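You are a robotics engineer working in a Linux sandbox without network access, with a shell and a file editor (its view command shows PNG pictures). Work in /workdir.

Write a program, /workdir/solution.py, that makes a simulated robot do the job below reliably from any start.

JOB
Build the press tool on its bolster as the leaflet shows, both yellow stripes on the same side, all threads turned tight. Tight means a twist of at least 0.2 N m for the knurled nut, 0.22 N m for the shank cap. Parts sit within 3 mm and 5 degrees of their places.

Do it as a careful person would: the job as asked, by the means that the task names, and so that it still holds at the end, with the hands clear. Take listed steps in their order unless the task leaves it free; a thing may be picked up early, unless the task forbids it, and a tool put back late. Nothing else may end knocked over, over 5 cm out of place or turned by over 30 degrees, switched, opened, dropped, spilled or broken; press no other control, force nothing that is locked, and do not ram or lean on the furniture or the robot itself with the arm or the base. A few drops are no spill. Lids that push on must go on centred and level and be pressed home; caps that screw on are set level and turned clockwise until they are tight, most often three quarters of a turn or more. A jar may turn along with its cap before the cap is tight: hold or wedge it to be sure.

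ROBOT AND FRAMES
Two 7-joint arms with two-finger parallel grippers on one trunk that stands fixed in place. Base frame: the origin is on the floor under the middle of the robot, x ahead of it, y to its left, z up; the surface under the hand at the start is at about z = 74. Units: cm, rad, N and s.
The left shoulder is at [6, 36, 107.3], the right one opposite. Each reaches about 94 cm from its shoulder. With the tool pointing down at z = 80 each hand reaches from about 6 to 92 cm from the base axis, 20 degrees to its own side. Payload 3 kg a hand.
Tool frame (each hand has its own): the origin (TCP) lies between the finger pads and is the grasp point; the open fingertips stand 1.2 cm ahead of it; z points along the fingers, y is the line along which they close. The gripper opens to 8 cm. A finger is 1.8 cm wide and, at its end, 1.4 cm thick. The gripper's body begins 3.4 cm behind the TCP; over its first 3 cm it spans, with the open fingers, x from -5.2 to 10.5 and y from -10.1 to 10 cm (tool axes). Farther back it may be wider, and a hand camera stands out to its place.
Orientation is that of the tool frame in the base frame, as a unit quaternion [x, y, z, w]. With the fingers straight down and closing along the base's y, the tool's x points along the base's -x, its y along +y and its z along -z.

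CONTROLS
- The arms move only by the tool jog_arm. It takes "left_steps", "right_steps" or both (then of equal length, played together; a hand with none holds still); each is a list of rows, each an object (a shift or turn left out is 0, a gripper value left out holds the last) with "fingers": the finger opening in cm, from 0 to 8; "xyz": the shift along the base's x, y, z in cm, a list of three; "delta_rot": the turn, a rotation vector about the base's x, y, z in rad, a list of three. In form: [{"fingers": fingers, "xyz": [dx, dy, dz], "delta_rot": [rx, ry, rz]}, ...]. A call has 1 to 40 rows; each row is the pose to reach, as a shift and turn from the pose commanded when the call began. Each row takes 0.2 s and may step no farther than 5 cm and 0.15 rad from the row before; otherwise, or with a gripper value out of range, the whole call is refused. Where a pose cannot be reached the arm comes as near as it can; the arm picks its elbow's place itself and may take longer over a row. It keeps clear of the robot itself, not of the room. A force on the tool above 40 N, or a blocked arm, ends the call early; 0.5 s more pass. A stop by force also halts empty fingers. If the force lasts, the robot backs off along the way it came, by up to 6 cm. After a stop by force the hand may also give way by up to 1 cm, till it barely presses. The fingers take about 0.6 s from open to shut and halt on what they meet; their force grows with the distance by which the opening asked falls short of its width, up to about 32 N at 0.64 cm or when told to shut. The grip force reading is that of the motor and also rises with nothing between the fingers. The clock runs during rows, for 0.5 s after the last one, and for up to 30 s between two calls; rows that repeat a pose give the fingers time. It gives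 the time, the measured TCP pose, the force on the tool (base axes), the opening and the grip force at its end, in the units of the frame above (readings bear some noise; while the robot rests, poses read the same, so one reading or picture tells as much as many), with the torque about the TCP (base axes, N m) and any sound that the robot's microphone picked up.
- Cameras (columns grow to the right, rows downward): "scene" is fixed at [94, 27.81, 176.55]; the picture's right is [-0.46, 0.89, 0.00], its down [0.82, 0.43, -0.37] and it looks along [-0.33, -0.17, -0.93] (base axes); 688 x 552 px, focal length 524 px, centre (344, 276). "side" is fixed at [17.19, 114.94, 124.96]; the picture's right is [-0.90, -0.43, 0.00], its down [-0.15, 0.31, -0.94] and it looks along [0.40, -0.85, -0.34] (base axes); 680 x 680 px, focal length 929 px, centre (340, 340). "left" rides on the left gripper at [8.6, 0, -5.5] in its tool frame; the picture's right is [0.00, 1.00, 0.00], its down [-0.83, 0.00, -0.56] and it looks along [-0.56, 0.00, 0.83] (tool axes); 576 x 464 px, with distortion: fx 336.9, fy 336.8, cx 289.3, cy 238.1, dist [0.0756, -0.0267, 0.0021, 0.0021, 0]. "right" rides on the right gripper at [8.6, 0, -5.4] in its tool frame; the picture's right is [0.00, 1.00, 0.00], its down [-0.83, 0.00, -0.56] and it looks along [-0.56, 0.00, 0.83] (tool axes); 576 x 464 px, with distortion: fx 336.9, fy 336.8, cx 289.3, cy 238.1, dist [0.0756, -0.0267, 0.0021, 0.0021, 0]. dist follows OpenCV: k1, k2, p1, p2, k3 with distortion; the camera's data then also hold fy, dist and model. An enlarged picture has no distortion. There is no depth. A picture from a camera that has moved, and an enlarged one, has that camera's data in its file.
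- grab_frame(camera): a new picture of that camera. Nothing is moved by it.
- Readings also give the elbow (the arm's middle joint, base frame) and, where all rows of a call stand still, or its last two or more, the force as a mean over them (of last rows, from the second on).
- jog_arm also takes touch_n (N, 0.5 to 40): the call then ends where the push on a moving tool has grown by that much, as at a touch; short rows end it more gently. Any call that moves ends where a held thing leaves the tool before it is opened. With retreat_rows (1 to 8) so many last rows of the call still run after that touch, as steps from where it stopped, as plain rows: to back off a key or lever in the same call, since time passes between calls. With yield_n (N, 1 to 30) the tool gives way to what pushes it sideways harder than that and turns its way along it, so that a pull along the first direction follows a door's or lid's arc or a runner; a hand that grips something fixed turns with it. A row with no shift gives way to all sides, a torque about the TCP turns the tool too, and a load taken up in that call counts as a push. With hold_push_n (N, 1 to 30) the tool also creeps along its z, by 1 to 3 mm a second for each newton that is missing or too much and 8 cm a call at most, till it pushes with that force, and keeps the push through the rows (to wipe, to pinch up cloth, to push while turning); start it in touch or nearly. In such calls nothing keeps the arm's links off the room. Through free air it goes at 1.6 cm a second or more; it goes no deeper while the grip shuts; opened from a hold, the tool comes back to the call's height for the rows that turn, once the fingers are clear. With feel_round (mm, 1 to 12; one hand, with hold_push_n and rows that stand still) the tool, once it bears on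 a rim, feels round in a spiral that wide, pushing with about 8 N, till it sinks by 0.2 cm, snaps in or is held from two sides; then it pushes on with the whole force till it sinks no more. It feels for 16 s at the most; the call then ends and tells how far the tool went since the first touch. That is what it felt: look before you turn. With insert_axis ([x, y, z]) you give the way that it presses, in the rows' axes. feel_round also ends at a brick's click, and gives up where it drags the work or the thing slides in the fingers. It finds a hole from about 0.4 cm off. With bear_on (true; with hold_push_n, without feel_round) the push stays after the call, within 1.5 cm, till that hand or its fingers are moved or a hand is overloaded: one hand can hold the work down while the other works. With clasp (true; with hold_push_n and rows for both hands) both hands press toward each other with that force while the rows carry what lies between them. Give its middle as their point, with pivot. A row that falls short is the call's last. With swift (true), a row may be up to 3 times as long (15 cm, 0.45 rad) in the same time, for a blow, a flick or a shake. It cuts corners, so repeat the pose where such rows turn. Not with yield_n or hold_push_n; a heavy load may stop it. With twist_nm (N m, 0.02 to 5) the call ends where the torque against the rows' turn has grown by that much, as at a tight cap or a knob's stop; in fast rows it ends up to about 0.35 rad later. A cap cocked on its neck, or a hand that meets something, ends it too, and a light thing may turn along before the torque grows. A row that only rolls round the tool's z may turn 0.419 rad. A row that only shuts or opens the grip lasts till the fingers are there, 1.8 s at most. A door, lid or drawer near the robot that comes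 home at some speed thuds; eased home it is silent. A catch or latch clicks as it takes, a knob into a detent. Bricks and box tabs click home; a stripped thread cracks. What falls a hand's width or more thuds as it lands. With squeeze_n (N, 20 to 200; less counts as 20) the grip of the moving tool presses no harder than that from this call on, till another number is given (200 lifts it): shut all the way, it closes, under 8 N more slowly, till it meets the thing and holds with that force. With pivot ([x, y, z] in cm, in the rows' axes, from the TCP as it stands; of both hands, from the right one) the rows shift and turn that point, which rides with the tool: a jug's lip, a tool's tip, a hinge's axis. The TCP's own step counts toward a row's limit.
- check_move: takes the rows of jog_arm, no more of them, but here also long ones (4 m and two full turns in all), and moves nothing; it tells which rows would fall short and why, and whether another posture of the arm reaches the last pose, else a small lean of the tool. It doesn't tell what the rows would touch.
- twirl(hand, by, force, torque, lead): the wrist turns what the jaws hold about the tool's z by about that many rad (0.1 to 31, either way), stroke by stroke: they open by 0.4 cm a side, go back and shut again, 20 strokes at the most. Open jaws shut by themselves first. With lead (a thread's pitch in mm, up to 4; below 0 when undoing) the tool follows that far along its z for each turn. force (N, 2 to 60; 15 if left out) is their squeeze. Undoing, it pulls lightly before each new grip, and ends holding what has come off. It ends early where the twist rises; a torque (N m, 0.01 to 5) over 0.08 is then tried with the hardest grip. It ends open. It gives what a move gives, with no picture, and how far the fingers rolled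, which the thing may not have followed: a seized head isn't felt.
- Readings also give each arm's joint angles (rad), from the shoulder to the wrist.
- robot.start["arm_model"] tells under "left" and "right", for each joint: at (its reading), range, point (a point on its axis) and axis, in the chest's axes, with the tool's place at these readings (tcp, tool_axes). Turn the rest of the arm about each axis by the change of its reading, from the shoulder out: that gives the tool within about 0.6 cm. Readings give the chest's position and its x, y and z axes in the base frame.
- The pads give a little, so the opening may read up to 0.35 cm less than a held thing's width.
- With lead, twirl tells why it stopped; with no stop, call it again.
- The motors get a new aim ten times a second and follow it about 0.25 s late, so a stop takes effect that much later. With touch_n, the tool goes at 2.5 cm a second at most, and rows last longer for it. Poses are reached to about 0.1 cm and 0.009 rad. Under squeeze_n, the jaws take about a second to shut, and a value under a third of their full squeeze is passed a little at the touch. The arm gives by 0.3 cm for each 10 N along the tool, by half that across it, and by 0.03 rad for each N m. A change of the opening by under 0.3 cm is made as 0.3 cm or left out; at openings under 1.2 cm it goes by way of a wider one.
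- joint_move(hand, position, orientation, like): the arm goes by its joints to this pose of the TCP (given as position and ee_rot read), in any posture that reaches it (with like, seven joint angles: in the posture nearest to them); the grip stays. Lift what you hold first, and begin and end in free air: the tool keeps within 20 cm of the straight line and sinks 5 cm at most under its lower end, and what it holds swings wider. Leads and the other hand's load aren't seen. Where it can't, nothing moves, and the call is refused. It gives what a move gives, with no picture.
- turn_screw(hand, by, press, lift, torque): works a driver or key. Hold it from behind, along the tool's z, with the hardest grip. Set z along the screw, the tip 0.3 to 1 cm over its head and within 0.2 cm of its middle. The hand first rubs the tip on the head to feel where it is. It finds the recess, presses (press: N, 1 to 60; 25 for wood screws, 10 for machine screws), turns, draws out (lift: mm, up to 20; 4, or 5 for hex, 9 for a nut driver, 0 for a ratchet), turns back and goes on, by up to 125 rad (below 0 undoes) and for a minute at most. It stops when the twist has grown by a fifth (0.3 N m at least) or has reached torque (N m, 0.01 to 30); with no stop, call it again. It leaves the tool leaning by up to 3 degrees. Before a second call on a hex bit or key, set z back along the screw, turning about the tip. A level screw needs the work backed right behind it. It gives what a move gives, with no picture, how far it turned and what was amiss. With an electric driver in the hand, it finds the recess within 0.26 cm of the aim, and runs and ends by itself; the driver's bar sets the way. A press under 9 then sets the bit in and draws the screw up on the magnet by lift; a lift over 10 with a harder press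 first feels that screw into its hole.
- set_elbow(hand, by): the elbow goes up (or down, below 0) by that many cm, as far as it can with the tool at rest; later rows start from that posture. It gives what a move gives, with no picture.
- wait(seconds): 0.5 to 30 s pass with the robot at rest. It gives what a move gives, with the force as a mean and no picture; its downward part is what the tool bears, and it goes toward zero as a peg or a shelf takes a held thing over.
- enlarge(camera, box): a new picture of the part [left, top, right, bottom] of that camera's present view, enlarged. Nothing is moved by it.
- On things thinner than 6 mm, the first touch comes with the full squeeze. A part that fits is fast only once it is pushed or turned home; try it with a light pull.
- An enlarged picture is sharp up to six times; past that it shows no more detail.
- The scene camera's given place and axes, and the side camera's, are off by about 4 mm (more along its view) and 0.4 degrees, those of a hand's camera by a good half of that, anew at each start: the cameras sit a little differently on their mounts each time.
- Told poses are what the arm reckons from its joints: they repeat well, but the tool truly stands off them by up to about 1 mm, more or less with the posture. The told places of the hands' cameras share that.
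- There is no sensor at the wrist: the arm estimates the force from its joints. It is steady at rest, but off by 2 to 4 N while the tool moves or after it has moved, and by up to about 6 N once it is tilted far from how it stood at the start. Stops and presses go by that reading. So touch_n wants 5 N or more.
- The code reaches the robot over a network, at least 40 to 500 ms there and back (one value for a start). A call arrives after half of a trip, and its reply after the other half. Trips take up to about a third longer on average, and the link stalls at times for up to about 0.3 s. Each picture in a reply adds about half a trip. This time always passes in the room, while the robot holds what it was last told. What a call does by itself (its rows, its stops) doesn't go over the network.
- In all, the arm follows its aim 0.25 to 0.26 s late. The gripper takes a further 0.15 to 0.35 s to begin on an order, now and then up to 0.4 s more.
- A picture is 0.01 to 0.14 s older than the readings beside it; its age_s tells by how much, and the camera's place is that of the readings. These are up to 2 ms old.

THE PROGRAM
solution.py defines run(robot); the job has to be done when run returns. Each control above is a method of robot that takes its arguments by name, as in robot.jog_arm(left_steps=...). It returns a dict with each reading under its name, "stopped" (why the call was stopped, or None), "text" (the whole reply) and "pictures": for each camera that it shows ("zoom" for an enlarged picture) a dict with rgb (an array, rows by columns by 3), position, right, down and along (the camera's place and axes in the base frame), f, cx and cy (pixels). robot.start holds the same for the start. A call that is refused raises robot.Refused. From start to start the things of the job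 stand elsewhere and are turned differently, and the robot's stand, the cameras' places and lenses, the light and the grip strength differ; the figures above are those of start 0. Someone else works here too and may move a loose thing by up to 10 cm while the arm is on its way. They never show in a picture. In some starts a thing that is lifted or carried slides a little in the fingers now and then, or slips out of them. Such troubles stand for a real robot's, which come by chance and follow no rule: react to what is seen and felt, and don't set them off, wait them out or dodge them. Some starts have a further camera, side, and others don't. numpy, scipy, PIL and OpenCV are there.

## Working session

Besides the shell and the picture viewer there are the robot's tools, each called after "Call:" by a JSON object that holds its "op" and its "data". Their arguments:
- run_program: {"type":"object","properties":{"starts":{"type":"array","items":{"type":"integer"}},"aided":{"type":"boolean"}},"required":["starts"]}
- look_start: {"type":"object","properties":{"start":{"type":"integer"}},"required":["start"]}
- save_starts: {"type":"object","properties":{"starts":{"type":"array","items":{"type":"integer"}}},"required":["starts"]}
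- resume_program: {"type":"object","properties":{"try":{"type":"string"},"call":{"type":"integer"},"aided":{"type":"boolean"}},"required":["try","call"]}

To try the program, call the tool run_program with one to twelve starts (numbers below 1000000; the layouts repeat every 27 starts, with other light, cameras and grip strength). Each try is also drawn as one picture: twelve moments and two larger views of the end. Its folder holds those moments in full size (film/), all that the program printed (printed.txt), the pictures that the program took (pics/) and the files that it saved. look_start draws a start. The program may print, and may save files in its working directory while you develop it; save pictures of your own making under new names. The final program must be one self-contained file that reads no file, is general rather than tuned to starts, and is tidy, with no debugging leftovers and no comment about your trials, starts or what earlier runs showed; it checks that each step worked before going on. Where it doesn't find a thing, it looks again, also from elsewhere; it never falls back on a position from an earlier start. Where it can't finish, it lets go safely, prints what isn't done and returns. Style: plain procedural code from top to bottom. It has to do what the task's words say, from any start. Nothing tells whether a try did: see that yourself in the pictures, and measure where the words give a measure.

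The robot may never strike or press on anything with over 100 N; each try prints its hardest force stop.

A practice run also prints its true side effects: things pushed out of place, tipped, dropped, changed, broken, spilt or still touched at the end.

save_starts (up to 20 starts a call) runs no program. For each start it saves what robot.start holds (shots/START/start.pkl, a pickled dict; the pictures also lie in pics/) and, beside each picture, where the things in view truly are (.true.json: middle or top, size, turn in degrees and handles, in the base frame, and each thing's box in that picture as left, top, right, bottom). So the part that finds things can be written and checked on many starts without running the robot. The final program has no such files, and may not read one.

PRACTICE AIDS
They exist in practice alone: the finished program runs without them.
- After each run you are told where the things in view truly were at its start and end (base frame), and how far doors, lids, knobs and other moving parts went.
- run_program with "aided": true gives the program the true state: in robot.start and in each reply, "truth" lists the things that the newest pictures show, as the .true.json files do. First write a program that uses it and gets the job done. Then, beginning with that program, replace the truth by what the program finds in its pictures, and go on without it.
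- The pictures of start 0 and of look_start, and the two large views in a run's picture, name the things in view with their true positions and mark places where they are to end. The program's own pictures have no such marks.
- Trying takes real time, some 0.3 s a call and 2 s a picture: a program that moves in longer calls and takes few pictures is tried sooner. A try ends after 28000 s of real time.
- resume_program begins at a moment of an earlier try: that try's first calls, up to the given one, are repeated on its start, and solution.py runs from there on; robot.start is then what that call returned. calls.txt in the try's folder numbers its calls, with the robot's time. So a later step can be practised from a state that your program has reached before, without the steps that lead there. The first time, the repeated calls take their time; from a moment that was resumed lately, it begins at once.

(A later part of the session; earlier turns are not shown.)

```bash
cd /workdir && sed -n 1020,1492p solution.py
```

```text
    check(cost < np.inf, f"no hand can turn the {kind}")
    return hand, tool, stroke


# ---------------------------------------------------------------- moving about and measuring

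TOUCH = 7.0


def at_height(pose, z):
    return raised(pose, z - pose[2, 3])


def others_than(thing):
    return [other for other in bench.things if other is not thing]


def safe_height():
    """A height at which the tool, with what it holds, clears all that stands on the bench."""
    hanging = norm(rig.load.held[:3, 3]) + 0.5 if rig.load else TIP
    return bench.height + max(RACK_FLOOR + HEIGHT["pillar"], HEIGHT["bolster"]) + hanging + 2.5


def fly(hand, goal, fingers=None):
    """Goes up, across and down to the goal."""
    here, safe = tool_pose(hand), safe_height()
    if here[2, 3] < safe - 0.5:
        go(hand, at_height(here, safe), stride=2.0)
    go(hand, at_height(goal, max(safe, goal[2, 3])), fingers=fingers)
    if goal[2, 3] < safe:
        go(hand, goal, stride=2.0)


def twist_of(hand):
    """How far the upper arm is rolled from its natural posture."""
    return abs(reading(hand, "joint angles")[2])


def park(hand):
    """Takes the hand out of the way, and lets the arm find its natural posture again."""
    side = SIDE_OF[hand]
    rest = hand_pose((36, 62 * side, 102), 0.7 * side)
    if miss(hand, rest) > 2:
        fly(hand, rest)
    if twist_of(hand) > 0.3:
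        with suppress(rig.robot.Refused):
            order("joint_move", hand=hand, position=rest[:3, 3].tolist(), like=[0.7 * side, -0.4, 0, 2.6, 0, 0.9, 0],
                  orientation=Rotation.from_matrix(rest[:3, :3]).as_quat().tolist())


def use(hand):
    """Gets this hand ready for work, and the other out of the way."""
    park(HANDS[hand == "left"])
    if twist_of(hand) > 1.2:
        park(hand)
    bench.hand = hand


def hiding(hand, view, things):
    """The shapes, with their poses, that may hide something from a hand's camera."""
    half = reading(hand, "gripper_width") / 2
    shapes = [([slab(1.9, 1.5, 0.01, -0.7, TIP + 0.05, 0, 0, side * (half + 0.72)),
                slab(2.2, 2.2, 0.01, -3.4, -0.6, 0, 0, side * (half + 1.75))], view.tool) for side in SIDES]
    near = [thing for thing in things if norm(thing.pose[:2, 3] - view.tool[:2, 3]) < 25]
    return shapes + [(SHAPES[thing.kind], thing.pose) for thing in near]


def sight(hand, thing, doubt, also=()):
    """Measures where a thing on the bench is. also holds further shapes, with their poses, that may hide it."""
    view = look_at(hand, thing.kind, thing.pose, min(doubt, 1.5) + 0.3)
    others = hiding(hand, view, others_than(thing)) + list(also)
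    ways = [thing.pose] + [flipped(thing.kind, thing.pose)] * (thing.kind == "nut" and doubt > 1)
    z_slack = 0.03 if doubt < 2 else 0.5
    fits = [fit_resting(thing.kind, way, view, doubt, min(0.25, doubt / 6), others, z_slack) for way in ways]
    pose, support = max(fits, key=lambda fit: fit[1])
    check(support > 0.4, f"the {thing.kind} is not where it was")
    thing.pose = pose


def survey(steps):
    """Finds the bolster, the rack and the parts for the given steps: with the scene camera, then with the hands'."""
    wanted = ["bolster", "rack"] + [kind for kind, _ in steps]
    earlier, bench.things = bench.things, []
    find_things("scene", wanted, earlier)
    for bolster in things_of("bolster"):
        square_scene(bolster)
    for hand in HANDS:
        for y in (12, 40):
            if any(len(things_of(kind)) < wanted.count(kind) for kind in wanted):
                use(hand)
                fly(hand, hand_pose((62, y * SIDE_OF[hand], bench.height + 30), 0, -0.2), fingers=8)
                find_things(hand, wanted, earlier)
    check(things_of("bolster"), "the bolster is not to be seen")
    bench.bolster = things_of("bolster")[0]
    bench.first = bench.first or [thing.pose for thing in others_than(bench.bolster)]


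def square_scene(bolster):
    """Measures the bolster with a hand, and corrects the scene camera and what it has found by the difference."""
    x, y, z = bolster.pose[:3, 3]
    hand = HANDS[int(y < 0)]
    use(hand)
    fly(hand, hand_pose((min(x - 5, 70), y, safe_height() + 4), 0), fingers=8)
    sight(hand, bolster, 2.8)
    shift = bolster.pose[:3, 3] - (x, y, z)
    for thing in others_than(bolster):
        thing.pose = shifted(thing.pose, shift)
    camera = camera_pose(rig.lens["scene"])
    rig.correction["scene"] = inv(camera) @ shifted(camera @ rig.correction["scene"], shift)
    bench.height += shift[2]


def sight_load():
    """Measures how the held part lies in the fingers, where it may have slid or turned since it was gripped."""
    hand, kind, gripped = rig.load.hand, rig.load.kind, rig.load.gripped
    view = look_at(hand, kind, tool_pose(hand) @ gripped @ level(0, 0, 0.16 * HEIGHT[kind]), 1.0)
    shape, fingers, step = SHAPES[kind], hiding(hand, view, []), 0.05
    across, up = view.tool[:3, 1], (view.tool @ gripped)[:3, 2]
    axes = frame(view.tool[:3, 3], Rotation.from_matrix(np.c_[np.cross(across, up), across, up]).as_matrix())
    edges = visible_edges(shape, view.tool @ gripped, view, fingers)
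    centred = settle([(view, edges)], view.tool @ gripped, axes, [1e-4, 0.03, 1e-4, 0.02, 1e-4, 0.01])[0]
    tries = [(axes @ frame(rotation=turn((0, pitch, 0))) @ inv(axes) @ centred, edges)
             for pitch in span(0.25, 1.5 * step / max(RADIUS[kind], norm(gripped[:3, 3])))]
    fits = []
    for slide, sideways in ((0.1, 0), (1.2, 0), (1.2, 0.8)):
        pose = search(view, tries, grid(span(sideways, step), [0], span(slide, step)) @ axes[:3, :3].T, step)[0][1]
        for reach in (0.1, 0.06):
            edges = visible_edges(shape, pose, view, fingers)
            pose, support = settle([(view, edges)], pose, axes, [sideways + 1e-4, 0.03, 0.2, 0.01, 0.05, 0.01], reach)
        fits.append((support - 0.15 * sideways - 0.04 * slide, pose))
    support, pose = max(fits, key=lambda fit: fit[0])
    check(support > 0.3, f"the {kind} is not seen in the fingers")
    rig.load.held = inv(view.tool) @ pose


def height_over(hand, kind, at):
    """Measures how far over its place on the bolster a part stands; infinite if it isn't seen there."""
    sight(hand, bench.bolster, 0.4, [(SHAPES[kind], bench.bolster.pose @ level(*at))])
    seat = bench.bolster.pose @ level(*at)
    view = look_at(hand, kind, raised(seat, 0.3), 1.2)
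    others = hiding(hand, view, bench.things)
    tries = [raised(seat, z) for z in np.arange(0, ENTRY[kind] + 0.6, 0.5)]
    tries = [(pose, visible_edges(SHAPES[kind], pose, view, others)) for pose in tries]
    pose = search(view, tries, grid([0], [0], span(0.25, 0.05)), 0.1)[0][1]
    sights = [(view, visible_edges(SHAPES[kind], pose, view, others))]
    pose = settle(sights, pose, frame(pose[:3, 3]), [0.003, 0.003, 0.3, 0.003, 0.003, 0.003], 0.12)[0]
    support = settle(sights, pose, frame(pose[:3, 3]), [0.05, 0.05, 0.02, 0.03, 0.03, 0.003])[1]
    over = pose[2, 3] - seat[2, 3]
    flush = "button" in kind and over < SEATED  # Its empty hole has the same rim.
    return over if support > (0.63 if flush else 0.48) else np.inf


# ---------------------------------------------------------------- handling the parts

# How far over its place a part first meets what it goes on or into.
ENTRY = {"dowel": 1.6, "die plate": 4.6, "large button": 1.4, "small button": 1.4, "guide": 3.2, "stripper": 2.4,
         "nut": 1.4, "pillar": 3.0, "spring": 8.4, "punch plate": 3.4, "thick punch": 6.8, "thin punch": 6.8,
         "cap": 2.1}
# How far over its place it has found all its pins and holes.
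CAUGHT = {"dowel": 1.25, "die plate": 1.0, "large button": 1.1, "small button": 1.1, "guide": 1.0, "stripper": 0.55,
          "nut": 1.0, "pillar": 2.4, "spring": 3.0, "punch plate": 1.0, "thick punch": 0.66, "thin punch": 0.66,
          "cap": 0.85}
# How much of its height ends up in a hole, where the fingertips can't follow.
SUNK = {"large button": 1.4, "small button": 1.4, "thick punch": 6.8, "thin punch": 6.8}
PUSH_FITS = {"dowel", "large button", "small button"}
PITCH = {"nut": 0.125, "cap": 0.2}
SEATED = 0.16


def push_down(hand, z, force, idle):
    """Presses the tool straight down to the height z with at most that force, and eases off again. idle is the
    force that it reads in free air. Gives the height that it got to."""
    place = aim = centre = tool_pose(hand)[:3, 3]
    # Under load the arm bends outward, which would cock the part; the aim leans inward to make up for it.
    inward = turn((0, 0, bearing(hand, place))) @ (-0.3, 0, 0)
    for _ in range(60):
        sunk, place = place[2] - tool_pose(hand)[2, 3], tool_pose(hand)[:3, 3]
        felt = reading(hand, "contact_force") - idle
        if place[2] < z + 0.03 or felt[2] > force:
            break
        step = 0.4 if felt[2] < 3 and sunk > 0.1 and place[2] > z + 0.5 else 0.1 + force / 220
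        centre = centre + (0.008 * felt[0], 0.008 * felt[1], -step)
        before, aim = aim, centre + inward * max(0, place[2] - aim[2])
        if jog(hand, [{"xyz": (aim - before).tolist()}]):
            return min(place[2], tool_pose(hand)[2, 3])
    jog(hand, [{"xyz": (place - aim).tolist()}])
    return place[2]


def line_up(hand, goal, points):
    """Corrects the tool until the given points of its frame are over where the goal has them."""
    for _ in range(4):
        go(hand, goal, stride=1.0)
        error = carry(tool_pose(hand), points) - carry(goal, points)
        if norm(error[:, :2], axis=1).max() < 0.055:
            break


def take(thing, plan):
    """Picks a thing up, for a carry like the planned one. Leaves it if, seen closely, it allows no such carry."""
    hand, kind = plan.hand, thing.kind
    use(hand)
    fly(hand, at_height(plan.pick, safe_height()), fingers=8)
    try:
        sight(hand, thing, 1.6)
    except Trouble:
        bench.mirages.append(thing)
        raise
    plan = plan_carry(kind, thing.pose, plan.goal, others_than(thing), [hand])
    if not plan:
        return
    grip = inv(thing.pose) @ plan.pick
    go(hand, at_height(plan.pick, tool_pose(hand)[2, 3]), fingers=open_for(plan.width))
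    middle = middle_of(kind, thing.pose)[2]
    top = middle + (middle - bench.height if is_sideways(thing.pose) else HEIGHT[kind] / 2)
    go(hand, at_height(plan.pick, top + TIP + 1.3), touch_n=TOUCH)
    sight(hand, thing, 0.4)
    move(hand, thing.pose @ grip, stride=0.5, touch_n=TOUCH)
    check(miss(hand, thing.pose @ grip) < 0.35, f"the fingers don't get round the {kind}")
    home = thing.pose @ level(0, 0, 0, plan.skew)
    held = inv(tool_pose(hand)) @ home
    stopped = set_fingers(hand, 0)
    width = reading(hand, "gripper_width")
    check(not stopped and 0.3 * plan.width < width < plan.width + 0.4, f"the fingers missed the {kind}")
    held = shifted(held, (0, -carry(held, (0, 0, grip[2, 3]))[1], 0))
    rig.load = SimpleNamespace(kind=kind, gripped=held, held=held, home=home, **vars(plan))
    bench.things, bench.taken = others_than(thing), home
    go(hand, raised(tool_pose(hand), 3.5), stride=0.6)


def tool_for(goal, like):
    """The tool pose that brings the held part to the goal; a round part leaves the tool turned like the given pose."""
    if rig.load.kind in ROUND:
        goal = goal @ level(0, 0, 0, yaw_of(inv(goal) @ like @ rig.load.held))
    return goal @ rig.load.lean @ inv(rig.load.held)


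def lower(goal, like, entry, force):
    """Lowers the held part from over its entry to the goal. Gives how far over the goal it stays."""
    hand, kind, held = rig.load.hand, rig.load.kind, rig.load.held
    tool = tool_for(goal, like)
    reach = 0 if kind in ROUND else 0.7 * RADIUS[kind]
    line_up(hand, raised(tool, entry + 0.5), carry(held, [(side * reach, 0, 0) for side in SIDES]))
    idle = reading(hand, "contact_force")
    tips = carry(inv(held), [(side * PAD_HALF, 0, TIP) for side in SIDES])[:, 2].min()
    lowest = raised(tool, max(0, SUNK.get(kind, 0) + 0.08 - tips) if entry > 2 or force > 12 else 0)
    move(hand, lowest, stride=0.5, touch_n=TOUCH)
    return push_down(hand, lowest[2, 3], force, idle) - tool[2, 3]


def let_go():
    hand = rig.load.hand
    set_fingers(hand, open_for(rig.load.width))
    rise = HEIGHT[rig.load.kind] - norm(rig.load.held[:3, 3]) + TIP + 2.5
    rig.load = None
    go(hand, raised(tool_pose(hand), max(rise, 4)), stride=1.0)


def set_down(goal, like):
    """Sets the held part down on the table, or back in the rack."""
    hand, kind = rig.load.hand, rig.load.kind
    entry = 2.0 if goal[2, 3] > bench.height + 0.4 else 0.3
    fly(hand, raised(tool_for(goal, like), entry + 2))
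    with suppress(Trouble):
        sight_load()
    lower(goal, like, entry, 5)
    bench.things.append(SimpleNamespace(kind=kind, pose=goal))
    let_go()


def put_on(at):
    """Puts the held part on the bolster as far as the fingers can take it."""
    hand, kind, like = rig.load.hand, rig.load.kind, rig.load.put
    fly(hand, raised(tool_for(bench.bolster.pose @ level(*at), like), ENTRY[kind] + 2))
    for offset in ((0, 0), (0, 0), (0.12, 0), (-0.12, 0), (0, 0.12), (0, -0.12)):
        if kind != "punch plate":
            sight(hand, bench.bolster, 0.8, [(SHAPES[kind], tool_pose(hand) @ rig.load.held)])
        sight_load()
        seat = bench.bolster.pose @ level(*at) @ level(*offset, 0)
        over = lower(seat, like, ENTRY[kind], 22 if kind in PUSH_FITS else 7 if kind in PITCH else 12)
        if over < CAUGHT[kind]:
            bench.over = over
            return let_go()
        go(hand, at_height(tool_pose(hand), tool_for(seat, like)[2, 3] + ENTRY[kind] + 2), stride=1.0)
    raise Trouble(f"the {kind} does not go on")


def come_over(hand, tool, height, fingers, kind, at):
    """Brings the hand to that height over a tool pose at the bolster. Gives the pose as measured from there."""
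    if hand != bench.hand or miss(hand, tool) > 10:
        use(hand)
        fly(hand, raised(tool, height), fingers=fingers)
    go(hand, raised(tool, height), fingers=fingers)
    local = inv(bench.bolster.pose) @ tool
    sight(hand, bench.bolster, 0.6, [(SHAPES[kind], raised(bench.bolster.pose @ level(*at), bench.over))])
    return bench.bolster.pose @ local


def press_home(kind, at, force):
    """Presses a part home with the shut fingertips, and feels how far over its place it stays."""
    hand, tool = plan_press(kind, bench.bolster.pose @ level(*at), bench.things)
    tool = come_over(hand, tool, bench.over + 3, 0, kind, at)
    line_up(hand, raised(tool, bench.over + 0.8), [(0, 0, TIP)])
    idle = reading(hand, "contact_force")
    move(hand, tool, stride=0.5, touch_n=TOUCH)
    bench.over = push_down(hand, tool[2, 3] - 0.3, force, idle) - tool[2, 3]
    go(hand, raised(tool, bench.over + 3.5), stride=1.0)
    set_fingers(hand, 6)


def spin(hand, angle, fingers, sink, swift=False, **options):
    """Sets the fingers, then turns the tool clockwise about the upright through its TCP while it sinks."""
    before = tool_pose(hand)
    step = 0.44 if swift else 0.35 if before[2, 2] < -0.999 else 0.12
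    shares = np.linspace(0, 1, int(np.ceil(abs(angle) / step)) + 1)[1:]
    rows = [{"xyz": [0, 0, -sink * share], "delta_rot": [0, 0, -angle * share]} for share in shares]
    stopped = jog(hand, [{"fingers": float(fingers)}] + rows, swift=step > 0.15, **options)
    return stopped, -turn_between(before, tool_pose(hand))[2]


def wrench(hand, tool, stroke, opening):
    """Turns a seated thread further by swift strokes with sliding fingers: the weaker the grip, the more of them."""
    effort = 0
    while effort < 120:
        go(hand, tool)
        set_fingers(hand, 0)
        effort += max(reading(hand, "grasp_force"), 15)
        spin(hand, stroke, 0, 0, swift=True)
        set_fingers(hand, opening)
        spin(hand, -stroke, opening, 0)


def tighten(kind, at):
    """Runs a threaded part down stroke by stroke, till it has gone its way and the twist has stopped the hand twice."""
    hand, tool, stroke = plan_strokes(kind, bench.bolster.pose @ level(*at), bench.things)
    opening, lead, short = open_for(GRIPS[kind][1][0]), PITCH[kind] / (2 * np.pi), 0.45 * stroke
    tool = come_over(hand, tool, bench.over + 3.5, opening, kind, at)
    line_up(hand, raised(tool, bench.over + 3), [(0, 0, 0)])
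    go(hand, raised(tool, bench.over), stride=0.5, touch_n=TOUCH)
    left, stalls = bench.over / lead, 0
    while stalls < 2 or left > 0:
        check(left > -35, f"the {kind} does not get tight")
        twist = 0.28 if left > -12 else 0.2  # A weak grip slides over the seated part at less twist.
        stopped, turned = spin(hand, stroke, 0, lead * stroke * (left > 0) + 0.08, twist_nm=twist)
        stalled = bool(stopped) and turned < short
        stalls = stalls + 1 if stalled else max(0, stalls - 0.3)
        left -= turned + short * stalled
        bench.over = max(0, left) * lead
        if stopped:
            set_fingers(hand, opening)
            go(hand, raised(tool, bench.over))
        else:
            spin(hand, -stroke, opening, -0.08)
        if stalled:
            spin(hand, short, 0, 0)
            spin(hand, -short, opening, 0)
    wrench(hand, raised(tool, -0.3), stroke, opening)
    go(hand, raised(tool, 4.3), stride=1.0)


# ---------------------------------------------------------------- the job

# How loath to stand a pin on the bare table.
WOBBLY = {"dowel": 0.2, "thick punch": 0.3, "pillar": 0.5, "thin punch": 4}


def fetch(kind, at):
    """Picks up a part for this place. One that can't go there in one carry is first set down elsewhere,
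    and so is what stands in its way."""
    for _ in range(10):
        parts = things_of(kind)
        check(parts, f"no {kind} is to be seen")
        seat = bench.bolster.pose @ level(*at)
        goal = raised(seat, 0.8 * (kind in SUNK))
        plans = [(plan_carry(kind, part.pose, goal, others_than(part)), part) for part in parts]
        plan, part = min(plans, key=lambda pair: pair[0].total if pair[0] else np.inf)
        if plan and kind == "punch plate":  # In the fingers it hides the bolster, so that is measured first.
            use(plan.hand)
            fly(plan.hand, raised(plan.put, ENTRY[kind] + 2), fingers=8)
            sight(plan.hand, bench.bolster, 0.8)
        take(*((part, plan) if plan else plan_detour(parts, goal)))
        if rig.load and plan:
            return
        if rig.load:
            set_down(rig.load.put @ inv(rig.load.lean @ rig.load.grip), rig.load.put)
    raise Trouble(f"the {kind} can't be brought to its place")


def plan_detour(parts, goal):
    """A thing to set down elsewhere, with the plan for it: one of the parts, or what blocks it or its goal."""
    choices = []
    for part in parts:
        ends = np.array([part.pose[:2, 3], goal[:2, 3]])
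        near = sorted((thing for thing in others_than(part) if thing.kind in GRIPS),
                      key=lambda thing: norm(thing.pose[:2, 3] - ends, axis=1).min() - HEIGHT[thing.kind])[:7]
        choices += [(part, blockers) for count in range(4) for blockers in combinations(near, count)]
    for part, blockers in sorted(choices, key=lambda choice: sum(1 + WOBBLY.get(thing.kind, 0) for thing in choice[1])):
        rest = [thing for thing in others_than(part) if not any(thing is blocker for blocker in blockers)]
        plan = plan_stopover(part.kind, part.pose, goal, rest)
        if plan and not blockers:
            return part, plan
        for blocker in blockers if plan else ():
            place = bench.bolster.pose @ level(*dict(STEPS)[blocker.kind])
            plan = plan_stopover(blocker.kind, blocker.pose, raised(place, 6), others_than(blocker))
            if plan:
                return blocker, plan
    raise Trouble(f"no hand can get at the {parts[0].kind}")


def see_home(kind, at):
    """Sees to it that the part on the bolster sits home, and is tight if it has a thread."""
    due = kind in PITCH or kind in PUSH_FITS
    for attempt, force in enumerate((30, 38, 45, 45, 45)):
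        if not due:
            bench.over = height_over(bench.hand, kind, at)
            check(bench.over < np.inf, f"the {kind} is not seen on the bolster")
            if bench.over < SEATED + 0.03 * attempt:
                return
        if kind in PITCH:
            tighten(kind, at)
        else:
            press_home(kind, at, force)
        due = kind in PUSH_FITS and bench.over > SEATED and attempt < 3
    raise Trouble(f"the {kind} stays {bench.over:.1f} cm over its place")


def do_step(kind, at, still_needed):
    """Builds a part in. If too few of its kind lie on the bench, one may be on the bolster already."""
    if bench.over < np.inf or len(things_of(kind)) < still_needed:
        hand, tool = plan_press(kind, raised(bench.bolster.pose @ level(*at), 7), bench.things)
        use(hand)
        fly(hand, tool, fingers=8)
        bench.over = min(bench.over, height_over(hand, kind, at))
    if bench.over == np.inf:
        fetch(kind, at)
        put_on(at)
    see_home(kind, at)
    build_on(kind, at)
    bench.over = np.inf


def get_clear():
    """Puts back what a hand still holds, and parks both hands."""
    order("wait", seconds=1)
    if rig.load and reading(rig.load.hand, "gripper_width") > 0.3:
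        rig.load.lean = np.eye(4)
        set_down(rig.load.home, rig.load.pick)
    rig.load = None
    for hand in HANDS:
        if reading(hand, "gripper_width") < 7.7:
            set_fingers(hand, open_for(reading(hand, "gripper_width")))
        park(hand)


def run(robot):
    set_up(robot)
    for hand in HANDS:
        calibrate(hand)
    steps, troubles = list(STEPS), []
    while steps and len(troubles) < 18 and troubles.count(len(steps)) < 6:
        try:
            get_clear()
            survey(steps if bench.over == np.inf else steps[1:])
            while steps:
                kind, at = steps[0]
                do_step(kind, at, sum(step[0] == kind for step in steps))
                steps.pop(0)
        except (Trouble, robot.Refused) as trouble:
            print(f"Trouble at the {steps[0][0]}: {trouble}")
            troubles.append(len(steps))
    with suppress(Trouble, robot.Refused):
        get_clear()
    print("Not built in: " + ", ".join(kind for kind, _ in steps) if steps else "The press tool is built.")
```

Call:
{"op": "run_program", "data": {"starts": [1023,1024,1025,1026,1027,1028,1029,1030,1031,1032,1033,1034]}}

```text
start 1023: the program ran to its end; ended at 1353 s after 825 calls; force stops 0; side effects: none; picture: runs/073_start1023/film.png
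truly, at the start (base frame, cm): die set bolster middle [63.9, 3.2, 77.5], turned -177.0 degrees; guide pillar middle [77.9, 50.8, 80.5], turned -94.0 degrees; dowel pin middle [77.3, 42.1, 77.1], turned -94.0 degrees; strip guide middle [63.1, 28.1, 74.4], turned -56.0 degrees; urethane spring middle [64.9, -18.6, 76.5], turned 43.0 degrees; guide pillar middle [77.6, 46.4, 80.5], turned -94.0 degrees; dowel pin middle [77.0, 38.5, 77.1], turned -94.0 degrees; strip guide middle [71.1, 62.9, 74.4], turned -169.0 degrees; urethane spring middle [49.5, 0.9, 76.5], turned -126.0 degrees; die plate middle [54.2, 47.5, 74.7], turned -172.0 degrees; stripper plate middle [73.2, -16.7, 74.5], turned 158.0 degrees; punch plate middle [80.8, 0.6, 75.4], turned 84.0 degrees; small die button middle [70.4, 53.8, 74.7], turned -155.0 degrees; thin punch middle [76.8, 34.9, 78.7], turned -94.0 degrees; large die button middle [61.0, 13.5, 74.7], turned 51.0 degrees; thick punch middle [76.5, 30.9, 78.7], turned -94.0 degrees
truly, at the end (base frame, cm): die set bolster middle [63.9, 3.2, 77.5], turned -177.0 degrees; guide pillar middle [57.2, 3.0, 80.5], turned -140.0 degrees; dowel pin middle [61.2, 4.7, 77.1], turned -135.0 degrees; strip guide middle [66.6, 3.4, 78.2], turned -178.0 degrees; urethane spring middle [70.8, 3.5, 80.3], turned 64.0 degrees; guide pillar middle [70.8, 3.5, 80.5], turned -121.0 degrees; dowel pin middle [66.6, 4.9, 77.1], turned 132.0 degrees; strip guide middle [61.2, 3.1, 78.2], turned -178.0 degrees; urethane spring middle [57.2, 3.0, 80.3], turned -115.0 degrees; die plate middle [63.9, 3.2, 77.1], turned -178.0 degrees; stripper plate middle [64.0, 3.2, 79.1], turned -177.0 degrees; punch plate middle [64.0, 3.2, 84.2], turned -179.0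 degrees; small die button middle [63.9, 4.4, 77.1], turned -123.0 degrees; thin punch middle [64.0, 4.4, 82.7], turned -142.0 degrees; large die button middle [64.0, 2.3, 77.1], turned 124.0 degrees; thick punch middle [64.0, 2.3, 82.7], turned -118.0 degrees
Trouble at the spring: the spring is not where it was
The press tool is built.

start 1024: the program ran to its end; ended at 1376 s after 873 calls; force stops 0; side effects: none; picture: runs/073_start1024/film.png
truly, at the start (base frame, cm): die set bolster middle [70.7, -0.7, 77.5], turned -96.0 degrees; guide pillar middle [75.6, 35.9, 80.5], turned -80.0 degrees; dowel pin middle [77.1, 27.2, 77.1], turned -80.0 degrees; strip guide middle [51.2, 26.0, 74.4], turned -23.0 degrees; urethane spring middle [56.2, -25.7, 76.5], turned -66.0 degrees; guide pillar middle [76.4, 31.4, 80.5], turned -80.0 degrees; dowel pin middle [77.7, 23.7, 77.1], turned -80.0 degrees; strip guide middle [60.4, 28.1, 74.4], turned -157.0 degrees; urethane spring middle [60.6, -2.4, 76.5], turned -128.0 degrees; die plate middle [59.3, 45.9, 74.7], turned 155.0 degrees; stripper plate middle [56.3, 4.7, 74.5], turned -6.0 degrees; punch plate middle [80.4, -29.2, 75.4], turned -177.0 degrees; small die button middle [54.3, 11.7, 74.7], turned -20.0 degrees; thin punch middle [78.3, 20.1, 78.7], turned -80.0 degrees; large die button middle [85.8, 18.3, 74.7], turned 59.0 degrees; thick punch middle [79.0, 16.2, 78.7], turned -80.0 degrees
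truly, at the end (base frame, cm): die set bolster middle [70.7, -0.8, 77.5], turned -97.0 degrees; guide pillar middle [69.8, -7.6, 80.5], turned -110.0 degrees; dowel pin middle [69.4, 2.1, 77.1], turned 39.0 degrees; strip guide middle [71.0, 1.8, 78.2], turned -97.0 degrees; urethane spring middle [69.8, -7.6, 80.3], turned -55.0 degrees; guide pillar middle [71.6, 5.9, 80.5], turned -92.0 degrees; dowel pin middle [68.8, -3.3, 77.1], turned -48.0 degrees; strip guide middle [70.4, -3.4, 78.2], turned -96.0 degrees; urethane spring middle [71.6, 5.9, 80.3], turned -116.0 degrees; die plate middle [70.7, -0.8, 77.1], turned -97.0 degrees; stripper plate middle [70.7, -0.8, 79.1], turned -97.0 degrees; punch plate middle [70.7, -0.8, 84.2], turned -98.0 degrees; small die button middle [69.5, -0.7, 77.1], turned -27.0 degrees; thin punch middle [69.5, -0.7, 82.7], turned -27.0 degrees; large die button middle [71.5, -0.9, 77.1], turned -77.0 degrees; thick punch middle [71.6, -1.0, 82.7], turned -96.0 degrees
Trouble at the die plate: the die plate is not where it was
The press tool is built.

start 1025: the program ran to its end; ended at 1319 s after 876 calls; force stops 0; side effects: none; picture: runs/073_start1025/film.png
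truly, at the start (base frame, cm): die set bolster middle [69.4, 6.0, 77.5], turned -1.0 degrees; guide pillar middle [82.9, 45.4, 80.5], turned -87.0 degrees; dowel pin middle [83.3, 36.6, 77.1], turned -87.0 degrees; strip guide middle [58.7, 38.5, 74.4], turned 172.0 degrees; urethane spring middle [56.4, -13.7, 76.5], turned 78.0 degrees; guide pillar middle [83.1, 40.9, 80.5], turned -87.0 degrees; dowel pin middle [83.5, 33.0, 77.1], turned -87.0 degrees; strip guide middle [69.6, 39.8, 74.4], turned -82.0 degrees; urethane spring middle [59.3, -20.7, 76.5], turned -114.0 degrees; die plate middle [66.9, 19.7, 74.7], turned 157.0 degrees; stripper plate middle [74.6, -7.9, 74.5], turned 91.0 degrees; punch plate middle [86.7, -8.2, 75.4], turned -98.0 degrees; small die button middle [62.8, 29.7, 74.7], turned 2.0 degrees; thin punch middle [83.7, 29.4, 78.7], turned -87.0 degrees; large die button middle [57.8, 27.9, 74.7], turned -137.0 degrees; thick punch middle [83.9, 25.4, 78.7], turned -87.0 degrees
truly, at the end (base frame, cm): die set bolster middle [69.3, 6.0, 77.5], turned -2.0 degrees; guide pillar middle [76.1, 5.6, 80.5], turned -123.0 degrees; dowel pin middle [72.0, 4.3, 77.1], turned -133.0 degrees; strip guide middle [72.0, 5.9, 78.2], turned -3.0 degrees; urethane spring middle [62.5, 6.3, 80.3], turned 96.0 degrees; guide pillar middle [62.6, 6.4, 80.5], turned -105.0 degrees; dowel pin middle [66.6, 4.5, 77.1], turned 129.0 degrees; strip guide middle [66.7, 6.1, 78.2], turned -3.0 degrees; urethane spring middle [76.2, 5.6, 80.3], turned -97.0 degrees; die plate middle [69.3, 6.0, 77.1], turned -2.0 degrees; stripper plate middle [69.4, 6.0, 79.1], turned -3.0 degrees; punch plate middle [69.3, 6.0, 84.2], turned -4.0 degrees; small die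 button middle [69.3, 4.7, 77.1], turned 51.0 degrees; thin punch middle [69.3, 4.8, 82.7], turned -132.0 degrees; large die button middle [69.4, 6.8, 77.1], turned -90.0 degrees; thick punch middle [69.4, 6.8, 82.7], turned -105.0 degrees
Trouble at the small button: the fingers missed the small button
The press tool is built.

start 1026: the program ran to its end; ended at 1703 s after 885 calls; force stops 0; side effects: none; picture: runs/073_start1026/film.png
truly, at the start (base frame, cm): die set bolster middle [70.3, 4.3, 77.5], turned -100.0 degrees; guide pillar middle [84.1, 39.9, 80.5], turned -105.0 degrees; dowel pin middle [81.8, 31.4, 77.1], turned -105.0 degrees; strip guide middle [59.2, 17.1, 74.4], turned -11.0 degrees; urethane spring middle [65.8, -33.4, 76.5], turned -115.0 degrees; guide pillar middle [82.9, 35.5, 80.5], turned -105.0 degrees; dowel pin middle [80.9, 27.9, 77.1], turned -105.0 degrees; strip guide middle [92.1, 34.3, 74.4], turned 4.0 degrees; urethane spring middle [65.3, -25.6, 76.5], turned -47.0 degrees; die plate middle [65.8, 29.1, 74.7], turned 111.0 degrees; stripper plate middle [63.8, -13.6, 74.5], turned 100.0 degrees; punch plate middle [80.2, -15.3, 75.4], turned 32.0 degrees; small die button middle [69.5, 42.0, 74.7], turned -115.0 degrees; thin punch middle [80.0, 24.4, 78.7], turned -105.0 degrees; large die button middle [56.1, 9.2, 74.7], turned -163.0 degrees; thick punch middle [79.0, 20.6, 78.7], turned -105.0 degrees
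truly, at the end (base frame, cm): die set bolster middle [70.2, 4.2, 77.5], turned -102.0 degrees; guide pillar middle [68.7, -2.5, 80.5], turned -133.0 degrees; dowel pin middle [68.1, 1.8, 77.1], turned 10.0 degrees; strip guide middle [70.7, 6.8, 78.2], turned -102.0 degrees; urethane spring middle [71.7, 10.8, 80.3], turned -129.0 degrees; guide pillar middle [71.7, 10.8, 80.5], turned -104.0 degrees; dowel pin middle [69.2, 7.1, 77.1], turned -151.0 degrees; strip guide middle [69.6, 1.5, 78.2], turned -102.0 degrees; urethane spring middle [68.7, -2.5, 80.3], turned -19.0 degrees; die plate middle [70.2, 4.2, 77.1], turned -102.0 degrees; stripper plate middle [70.2, 4.2, 79.1], turned -102.0 degrees; punch plate middle [70.2, 4.1, 84.2], turned -103.0 degrees; small die button middle [69.1, 4.4, 77.1], turned -176.0 degrees; thin punch middle [69.0, 4.4, 82.7], turned -65.0 degrees; large die button middle [71.1, 4.0, 77.1], turned -156.0 degrees; thick punch middle [71.1, 3.9, 82.7], turned -112.0 degrees
Trouble at the guide: the guide is not where it was
The press tool is built.

start 1027: the program ran to its end; ended at 1424 s after 922 calls; force stops 0; side effects: none; picture: runs/073_start1027/film.png
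truly, at the start (base frame, cm): die set bolster middle [71.2, -4.8, 77.5], turned -93.0 degrees; guide pillar middle [79.0, 30.5, 80.5], turned -90.0 degrees; dowel pin middle [79.0, 21.7, 77.1], turned -90.0 degrees; strip guide middle [83.9, 2.7, 74.4], turned 159.0 degrees; urethane spring middle [60.7, 5.0, 76.5], turned 127.0 degrees; guide pillar middle [79.0, 26.0, 80.5], turned -90.0 degrees; dowel pin middle [79.0, 18.1, 77.1], turned -90.0 degrees; strip guide middle [85.5, 17.8, 74.4], turned 161.0 degrees; urethane spring middle [82.1, -20.8, 76.5], turned -43.0 degrees; die plate middle [64.3, 15.6, 74.7], turned -36.0 degrees; stripper plate middle [52.2, -20.3, 74.5], turned -142.0 degrees; punch plate middle [77.7, -36.2, 75.4], turned 107.0 degrees; small die button middle [55.4, -7.9, 74.7], turned 88.0 degrees; thin punch middle [79.0, 14.5, 78.7], turned -90.0 degrees; large die button middle [68.2, 24.1, 74.7], turned -66.0 degrees; thick punch middle [79.0, 10.5, 78.7], turned -90.0 degrees
truly, at the end (base frame, cm): die set bolster middle [71.1, -4.9, 77.5], turned -95.0 degrees; guide pillar middle [71.8, 1.9, 80.5], turned -110.0 degrees; dowel pin middle [69.8, -2.1, 77.1], turned -25.0 degrees; strip guide middle [71.4, -2.2, 78.2], turned -95.0 degrees; urethane spring middle [71.8, 1.9, 80.3], turned 119.0 degrees; guide pillar middle [70.4, -11.7, 80.5], turned -81.0 degrees; dowel pin middle [69.3, -7.4, 77.1], turned -46.0 degrees; strip guide middle [70.9, -7.6, 78.2], turned -96.0 degrees; urethane spring middle [70.4, -11.7, 80.3], turned -105.0 degrees; die plate middle [71.1, -4.9, 77.1], turned -95.0 degrees; stripper plate middle [71.2, -4.9, 79.1], turned -95.0 degrees; punch plate middle [71.1, -4.9, 84.2], turned -97.0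 degrees; small die button middle [69.9, -4.8, 77.1], turned 83.0 degrees; thin punch middle [69.9, -4.8, 82.7], turned -38.0 degrees; large die button middle [72.0, -5.0, 77.1], turned -111.0 degrees; thick punch middle [72.0, -5.0, 82.7], turned -110.0 degrees
Trouble at the spring: stopped in row 6 (right hand): the held thing left the tool; the commanded pose is now the measured one
The press tool is built.

start 1028: the program ran to its end; ended at 1233 s after 794 calls; force stops 0; side effects: none; picture: runs/073_start1028/film.png
truly, at the start (base frame, cm): die set bolster middle [54.3, 0.5, 77.5], turned 122.0 degrees; guide pillar middle [81.6, 32.4, 80.5], turned -88.0 degrees; dowel pin middle [81.9, 23.6, 77.1], turned -88.0 degrees; strip guide middle [67.2, 7.4, 74.4], turned 26.0 degrees; urethane spring middle [80.4, 0.7, 76.5], turned 62.0 degrees; guide pillar middle [81.8, 27.9, 80.5], turned -88.0 degrees; dowel pin middle [82.1, 20.0, 77.1], turned -88.0 degrees; strip guide middle [72.7, 37.7, 74.4], turned 33.0 degrees; urethane spring middle [50.2, -24.7, 76.5], turned -44.0 degrees; die plate middle [69.1, 16.7, 74.7], turned 109.0 degrees; stripper plate middle [59.1, -21.6, 74.5], turned 65.0 degrees; punch plate middle [78.1, -13.2, 75.4], turned -57.0 degrees; small die button middle [64.3, 38.6, 74.7], turned -28.0 degrees; thin punch middle [82.2, 16.5, 78.7], turned -88.0 degrees; large die button middle [81.7, 39.3, 74.7], turned -155.0 degrees; thick punch middle [82.4, 12.5, 78.7], turned -88.0 degrees
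truly, at the end (base frame, cm): die set bolster middle [54.3, 0.4, 77.5], turned 119.0 degrees; guide pillar middle [57.4, -5.6, 80.5], turned -121.0 degrees; dowel pin middle [54.4, 3.6, 77.1], turned -131.0 degrees; strip guide middle [55.5, -1.9, 78.2], turned 119.0 degrees; urethane spring middle [51.0, 6.5, 80.3], turned 22.0 degrees; guide pillar middle [51.0, 6.4, 80.5], turned -120.0 degrees; dowel pin middle [57.0, -1.2, 77.1], turned 69.0 degrees; strip guide middle [53.0, 2.8, 78.2], turned 119.0 degrees; urethane spring middle [57.5, -5.6, 80.3], turned -27.0 degrees; die plate middle [54.2, 0.4, 77.1], turned 119.0 degrees; stripper plate middle [54.3, 0.5, 79.1], turned 119.0 degrees; punch plate middle [54.2, 0.4, 84.2], turned 117.0 degrees; small die button middle [55.3, 1.0, 77.1], turned -49.0 degrees; thin punch middle [55.3, 1.0, 82.7], turned 173.0 degrees; large die button middle [53.5, 0.0, 77.1], turned -166.0 degrees; thick punch middle [53.4, 0.1, 82.7], turned -128.0 degrees
The press tool is built.

start 1029: the program ran to its end; ended at 728 s after 639 calls; force stops 0; side effects: none; picture: runs/073_start1029/film.png
truly, at the start (base frame, cm): die set bolster middle [77.5, -4.9, 77.5], turned 3.0 degrees; guide pillar middle [83.5, 24.0, 80.5], turned -94.0 degrees; dowel pin middle [82.9, 15.2, 77.1], turned -94.0 degrees; strip guide middle [71.9, 5.7, 74.4], turned 69.0 degrees; urethane spring middle [63.2, -27.1, 76.5], turned 61.0 degrees; guide pillar middle [83.2, 19.5, 80.5], turned -94.0 degrees; dowel pin middle [82.6, 11.6, 77.1], turned -94.0 degrees; strip guide middle [63.2, -1.6, 74.4], turned -134.0 degrees; urethane spring middle [56.2, -36.4, 76.5], turned 17.0 degrees; die plate middle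 [58.2, 27.5, 74.7], turned 157.0 degrees; stripper plate middle [72.2, -16.4, 74.5], turned 173.0 degrees; punch plate middle [88.0, -40.9, 75.4], turned 29.0 degrees; small die button middle [63.1, 12.0, 74.7], turned 112.0 degrees; thin punch middle [82.3, 8.0, 78.7], turned -94.0 degrees; large die button middle [83.4, 40.0, 74.7], turned 29.0 degrees; thick punch middle [82.1, 4.0, 78.7], turned -94.0 degrees
truly, at the end (base frame, cm): die set bolster middle [77.5, -4.9, 77.5], turned 3.0 degrees; guide pillar middle [83.5, 24.0, 80.5], turned -94.0 degrees; dowel pin middle [80.3, -6.3, 77.1], turned 179.0 degrees; strip guide middle [71.9, 5.7, 74.4], turned 69.0 degrees; urethane spring middle [63.2, -27.1, 76.5], turned 61.0 degrees; guide pillar middle [83.2, 19.5, 80.5], turned -94.0 degrees; dowel pin middle [74.9, -6.6, 77.1], turned -106.0 degrees; strip guide middle [63.2, -1.6, 74.4], turned -134.0 degrees; urethane spring middle [56.2, -36.4, 76.5], turned 17.0 degrees; die plate middle [77.5, -4.9, 77.1], turned 3.0 degrees; stripper plate middle [72.2, -16.4, 74.5], turned 173.0 degrees; punch plate middle [88.0, -40.9, 75.4], turned 29.0 degrees; small die button middle [63.1, 12.0, 74.7], turned 112.0 degrees; thin punch middle [82.3, 8.0, 78.7], turned -94.0 degrees; large die button middle [77.4, -4.0, 77.1], turned 62.0 degrees; thick punch middle [82.1, 4.0, 78.7], turned -94.0 degrees
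Trouble at the die plate: stopped in row 6 (left hand): the held thing left the tool; the commanded pose is now the measured one
Trouble at the large button: the large button is not seen on the bolster
Trouble at the large button: no large button is to be seen
Trouble at the large button: the large button is not where it was
Trouble at the large button: no large button is to be seen
Trouble at the large button: no large button is to be seen
Trouble at the large button: no large button is to be seen
Not built in: large button, small button, guide, guide, stripper, nut, nut, pillar, pillar, spring, spring, punch plate, thick punch, thin punch, cap

start 1030: the program ran to its end; ended at 1216 s after 779 calls; force stops 1, the hardest at 40 N; side effects: none; picture: runs/073_start1030/film.png
truly, at the start (base frame, cm): die set bolster middle [69.7, -3.6, 77.5], turned 166.0 degrees; guide pillar middle [78.6, 26.7, 80.5], turned -95.0 degrees; dowel pin middle [77.8, 18.0, 77.1], turned -95.0 degrees; strip guide middle [81.8, 43.6, 74.4], turned 166.0 degrees; urethane spring middle [77.4, -23.6, 76.5], turned 124.0 degrees; guide pillar middle [78.2, 22.3, 80.5], turned -95.0 degrees; dowel pin middle [77.5, 14.4, 77.1], turned -95.0 degrees; strip guide middle [53.5, 27.0, 74.4], turned 118.0 degrees; urethane spring middle [50.7, -6.1, 76.5], turned 160.0 degrees; die plate middle [59.2, 17.5, 74.7], turned 54.0 degrees; stripper plate middle [69.9, -16.2, 74.5], turned -167.0 degrees; punch plate middle [56.0, -29.7, 75.4], turned 31.0 degrees; small die button middle [54.9, 7.7, 74.7], turned 71.0 degrees; thin punch middle [77.2, 10.8, 78.7], turned -95.0 degrees; large die button middle [50.7, 13.4, 74.7], turned -89.0 degrees; thick punch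 middle [76.8, 6.8, 78.7], turned -95.0 degrees
truly, at the end (base frame, cm): die set bolster middle [69.6, -3.7, 77.5], turned 164.0 degrees; guide pillar middle [63.1, -1.7, 80.5], turned -116.0 degrees; dowel pin middle [72.7, -2.9, 77.1], turned -66.0 degrees; strip guide middle [72.2, -4.4, 78.2], turned 164.0 degrees; urethane spring middle [63.1, -1.7, 80.3], turned 149.0 degrees; guide pillar middle [76.1, -5.6, 80.5], turned -88.0 degrees; dowel pin middle [67.5, -1.4, 77.1], turned 94.0 degrees; strip guide middle [67.0, -3.0, 78.2], turned 164.0 degrees; urethane spring middle [76.2, -5.6, 80.3], turned 142.0 degrees; die plate middle [69.6, -3.6, 77.1], turned 164.0 degrees; stripper plate middle [69.7, -3.7, 79.1], turned 164.0 degrees; punch plate middle [69.6, -3.7, 84.2], turned 163.0 degrees; small die button middle [70.0, -2.5, 77.1], turned 126.0 degrees; thin punch middle [70.0, -2.6, 82.7], turned -140.0 degrees; large die button middle [69.4, -4.5, 77.1], turned -35.0 degrees; thick punch middle [69.4, -4.5, 82.7], turned -108.0 degrees
The press tool is built.

start 1031: the program ran to its end; ended at 1312 s after 835 calls; force stops 0; side effects: none; picture: runs/073_start1031/film.png
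truly, at the start (base frame, cm): die set bolster middle [68.8, 6.5, 77.5], turned -89.0 degrees; guide pillar middle [79.1, 38.8, 80.5], turned -88.0 degrees; dowel pin middle [79.5, 30.0, 77.1], turned -88.0 degrees; strip guide middle [58.3, 20.9, 74.4], turned 89.0 degrees; urethane spring middle [57.2, -29.8, 76.5], turned 68.0 degrees; guide pillar middle [79.3, 34.3, 80.5], turned -88.0 degrees; dowel pin middle [79.6, 26.4, 77.1], turned -88.0 degrees; strip guide middle [67.1, 50.6, 74.4], turned 121.0 degrees; urethane spring middle [70.6, -8.2, 76.5], turned -172.0 degrees; die plate middle [54.0, 34.1, 74.7], turned 107.0 degrees; stripper plate middle [52.6, -9.2, 74.5], turned -141.0 degrees; punch plate middle [80.0, -15.0, 75.4], turned -85.0 degrees; small die button middle [72.0, 35.7, 74.7], turned -137.0 degrees; thin punch middle [79.8, 22.8, 78.7], turned -88.0 degrees; large die button middle [72.1, 43.5, 74.7], turned 94.0 degrees; thick punch middle [79.9, 18.8, 78.7], turned -88.0 degrees
truly, at the end (base frame, cm): die set bolster middle [68.7, 6.4, 77.5], turned -92.0 degrees; guide pillar middle [68.4, -0.4, 80.5], turned -121.0 degrees; dowel pin middle [67.0, 3.7, 77.1], turned 19.0 degrees; strip guide middle [68.7, 9.1, 78.2], turned -91.0 degrees; urethane spring middle [68.4, -0.4, 80.3], turned 101.0 degrees; guide pillar middle [69.0, 13.2, 80.5], turned -96.0 degrees; dowel pin middle [67.2, 9.1, 77.1], turned -142.0 degrees; strip guide middle [68.6, 3.7, 78.2], turned -91.0 degrees; urethane spring middle [69.0, 13.2, 80.3], turned -123.0 degrees; die plate middle [68.7, 6.4, 77.1], turned -92.0 degrees; stripper plate middle [68.7, 6.3, 79.1], turned -91.0 degrees; punch plate middle [68.7, 6.4, 84.2], turned -93.0 degrees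; small die button middle [67.5, 6.4, 77.1], turned 162.0 degrees; thin punch middle [67.5, 6.4, 82.7], turned -34.0 degrees; large die button middle [69.6, 6.3, 77.1], turned 43.0 degrees; thick punch middle [69.6, 6.3, 82.7], turned -103.0 degrees
Trouble at the pillar: stopped in row 6 (left hand): the held thing left the tool; the commanded pose is now the measured one
The press tool is built.

start 1032: the program ran to its end; ended at 1446 s after 851 calls; force stops 0; side effects: none; picture: runs/073_start1032/film.png
truly, at the start (base frame, cm): die set bolster middle [67.9, 19.0, 77.5], turned -91.0 degrees; guide pillar middle [80.6, 41.0, 80.5], turned -87.0 degrees; dowel pin middle [81.0, 32.2, 77.1], turned -87.0 degrees; strip guide middle [83.0, 47.5, 74.4], turned 167.0 degrees; urethane spring middle [80.3, 13.8, 76.5], turned 82.0 degrees; guide pillar middle [80.8, 36.5, 80.5], turned -87.0 degrees; dowel pin middle [81.2, 28.6, 77.1], turned -87.0 degrees; strip guide middle [69.5, 58.3, 74.4], turned 25.0 degrees; urethane spring middle [67.8, -24.5, 76.5], turned 59.0 degrees; die plate middle [55.0, 34.5, 74.7], turned -178.0 degrees; stripper plate middle [63.7, -11.7, 74.5], turned -45.0 degrees; punch plate middle [77.2, -6.4, 75.4], turned 122.0 degrees; small die button middle [58.8, 18.4, 74.7], turned 65.0 degrees; thin punch middle [81.4, 25.0, 78.7], turned -87.0 degrees; large die button middle [52.0, 20.0, 74.7], turned 88.0 degrees; thick punch middle [81.6, 21.0, 78.7], turned -87.0 degrees
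truly, at the end (base frame, cm): die set bolster middle [67.9, 19.1, 77.5], turned -94.0 degrees; guide pillar middle [67.4, 12.3, 80.5], turned -111.0 degrees; dowel pin middle [66.5, 21.8, 77.1], turned -32.0 degrees; strip guide middle [67.7, 16.4, 78.2], turned -93.0 degrees; urethane spring middle [68.4, 25.9, 80.3], turned 89.0 degrees; guide pillar middle [68.4, 25.8, 80.5], turned -86.0 degrees; dowel pin middle [66.1, 16.5, 77.1], turned 17.0 degrees; strip guide middle [68.0, 21.7, 78.2], turned -94.0 degrees; urethane spring middle [67.4, 12.2, 80.3], turned 84.0 degrees; die plate middle [67.9, 19.0, 77.1], turned -93.0 degrees; stripper plate middle [67.9, 19.0, 79.1], turned -94.0 degrees; punch plate middle [67.9, 19.0, 84.2], turned -95.0 degrees; small die button middle [66.6, 19.1, 77.1], turned 9.0 degrees; thin punch middle [66.7, 19.1, 82.7], turned -37.0 degrees; large die button middle [68.7, 19.0, 77.1], turned 54.0 degrees; thick punch middle [68.8, 19.0, 82.7], turned -94.0 degrees
Trouble at the guide: stopped in row 1 (left hand): the held thing left the tool; the commanded pose is now the measured one
Trouble at the thin punch: stopped in row 5 (left hand): the held thing left the tool; the commanded pose is now the measured one
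The press tool is built.

start 1033: the program ran to its end; ended at 1372 s after 783 calls; force stops 0; side effects: none; picture: runs/073_start1033/film.png
truly, at the start (base frame, cm): die set bolster middle [63.1, 25.4, 77.5], turned 14.0 degrees; guide pillar middle [80.5, 41.3, 80.5], turned -88.0 degrees; dowel pin middle [80.7, 32.5, 77.1], turned -88.0 degrees; strip guide middle [73.1, 38.6, 74.4], turned -164.0 degrees; urethane spring middle [49.7, 0.9, 76.5], turned 20.0 degrees; guide pillar middle [80.6, 36.8, 80.5], turned -88.0 degrees; dowel pin middle [80.8, 28.9, 77.1], turned -88.0 degrees; strip guide middle [54.2, 40.4, 74.4], turned 21.0 degrees; urethane spring middle [71.6, -10.2, 76.5], turned -112.0 degrees; die plate middle [79.1, 51.1, 74.7], turned 131.0 degrees; stripper plate middle [64.7, -38.8, 74.5], turned 57.0 degrees; punch plate middle [68.2, 7.5, 75.4], turned -151.0 degrees; small die button middle [80.5, 11.8, 74.7], turned 103.0 degrees; thin punch middle [80.9, 25.3, 78.7], turned -88.0 degrees; large die button middle [67.9, 45.2, 74.7], turned 153.0 degrees; thick punch middle [81.0, 21.3, 78.7], turned -88.0 degrees
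truly, at the end (base frame, cm): die set bolster middle [63.1, 25.4, 77.5], turned 13.0 degrees; guide pillar middle [56.5, 23.9, 80.5], turned -107.0 degrees; dowel pin middle [66.1, 24.5, 77.1], turned -125.0 degrees; strip guide middle [65.8, 26.1, 78.2], turned 13.0 degrees; urethane spring middle [56.4, 23.9, 80.3], turned 42.0 degrees; guide pillar middle [69.7, 26.9, 80.5], turned -92.0 degrees; dowel pin middle [60.9, 23.2, 77.1], turned -36.0 degrees; strip guide middle [60.5, 24.8, 78.2], turned 13.0 degrees; urethane spring middle [69.8, 26.9, 80.3], turned -128.0 degrees; die plate middle [63.1, 25.4, 77.1], turned 13.0 degrees; stripper plate middle [63.2, 25.4, 79.1], turned 13.0 degrees; punch plate middle [63.1, 25.4, 84.2], turned 12.0 degrees; small die button middle [63.4, 24.2, 77.1], turned 176.0 degrees; thin punch middle [63.3, 24.2, 82.7], turned -114.0 degrees; large die button middle [62.9, 26.3, 77.1], turned -154.0 degrees; thick punch middle [62.9, 26.3, 82.7], turned -92.0 degrees
Trouble at the thick punch: stopped in row 5 (left hand): the held thing left the tool; the commanded pose is now the measured one
The press tool is built.

start 1034: the program ran to its end; ended at 1518 s after 882 calls; force stops 0; side effects: none; picture: runs/073_start1034/film.png
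truly, at the start (base frame, cm): die set bolster middle [71.2, -3.3, 77.5], turned -60.0 degrees; guide pillar middle [79.8, 32.7, 80.5], turned -97.0 degrees; dowel pin middle [78.8, 23.9, 77.1], turned -97.0 degrees; strip guide middle [91.8, 25.6, 74.4], turned 133.0 degrees; urethane spring middle [48.7, -15.7, 76.5], turned 75.0 degrees; guide pillar middle [79.3, 28.2, 80.5], turned -97.0 degrees; dowel pin middle [78.3, 20.4, 77.1], turned -97.0 degrees; strip guide middle [57.6, 22.2, 74.4], turned -50.0 degrees; urethane spring middle [63.3, -18.6, 76.5], turned -165.0 degrees; die plate middle [67.4, 15.9, 74.7], turned -82.0 degrees; stripper plate middle [68.2, -49.3, 74.5], turned 171.0 degrees; punch plate middle [78.7, -35.8, 75.4], turned -91.0 degrees; small die button middle [84.0, 2.5, 74.7], turned 85.0 degrees; thin punch middle [77.9, 16.8, 78.7], turned -97.0 degrees; large die button middle [52.9, 27.6, 74.7], turned -90.0 degrees; thick punch middle [77.4, 12.8, 78.7], turned -97.0 degrees
truly, at the end (base frame, cm): die set bolster middle [71.2, -3.4, 77.5], turned -61.0 degrees; guide pillar middle [68.1, 2.6, 80.5], turned -121.0 degrees; dowel pin middle [68.5, -1.8, 77.1], turned -102.0 degrees; strip guide middle [72.5, -5.8, 78.2], turned -61.0 degrees; urethane spring middle [68.0, 2.6, 80.3], turned 82.0 degrees; guide pillar middle [74.4, -9.4, 80.5], turned -136.0 degrees; dowel pin middle [71.1, -6.6, 77.1], turned 168.0 degrees; strip guide middle [69.9, -1.1, 78.2], turned -62.0 degrees; urethane spring middle [74.5, -9.4, 80.3], turned -159.0 degrees; die plate middle [71.2, -3.4, 77.1], turned -61.0 degrees; stripper plate middle [71.2, -3.5, 79.1], turned -61.0 degrees; punch plate middle [71.3, -3.4, 84.2], turned -63.0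 degrees; small die button middle [70.1, -4.0, 77.1], turned 53.0 degrees; thin punch middle [70.2, -4.0, 82.7], turned 171.0 degrees; large die button middle [72.0, -3.0, 77.1], turned -91.0 degrees; thick punch middle [72.0, -3.0, 82.7], turned -104.0 degrees
The press tool is built.
```

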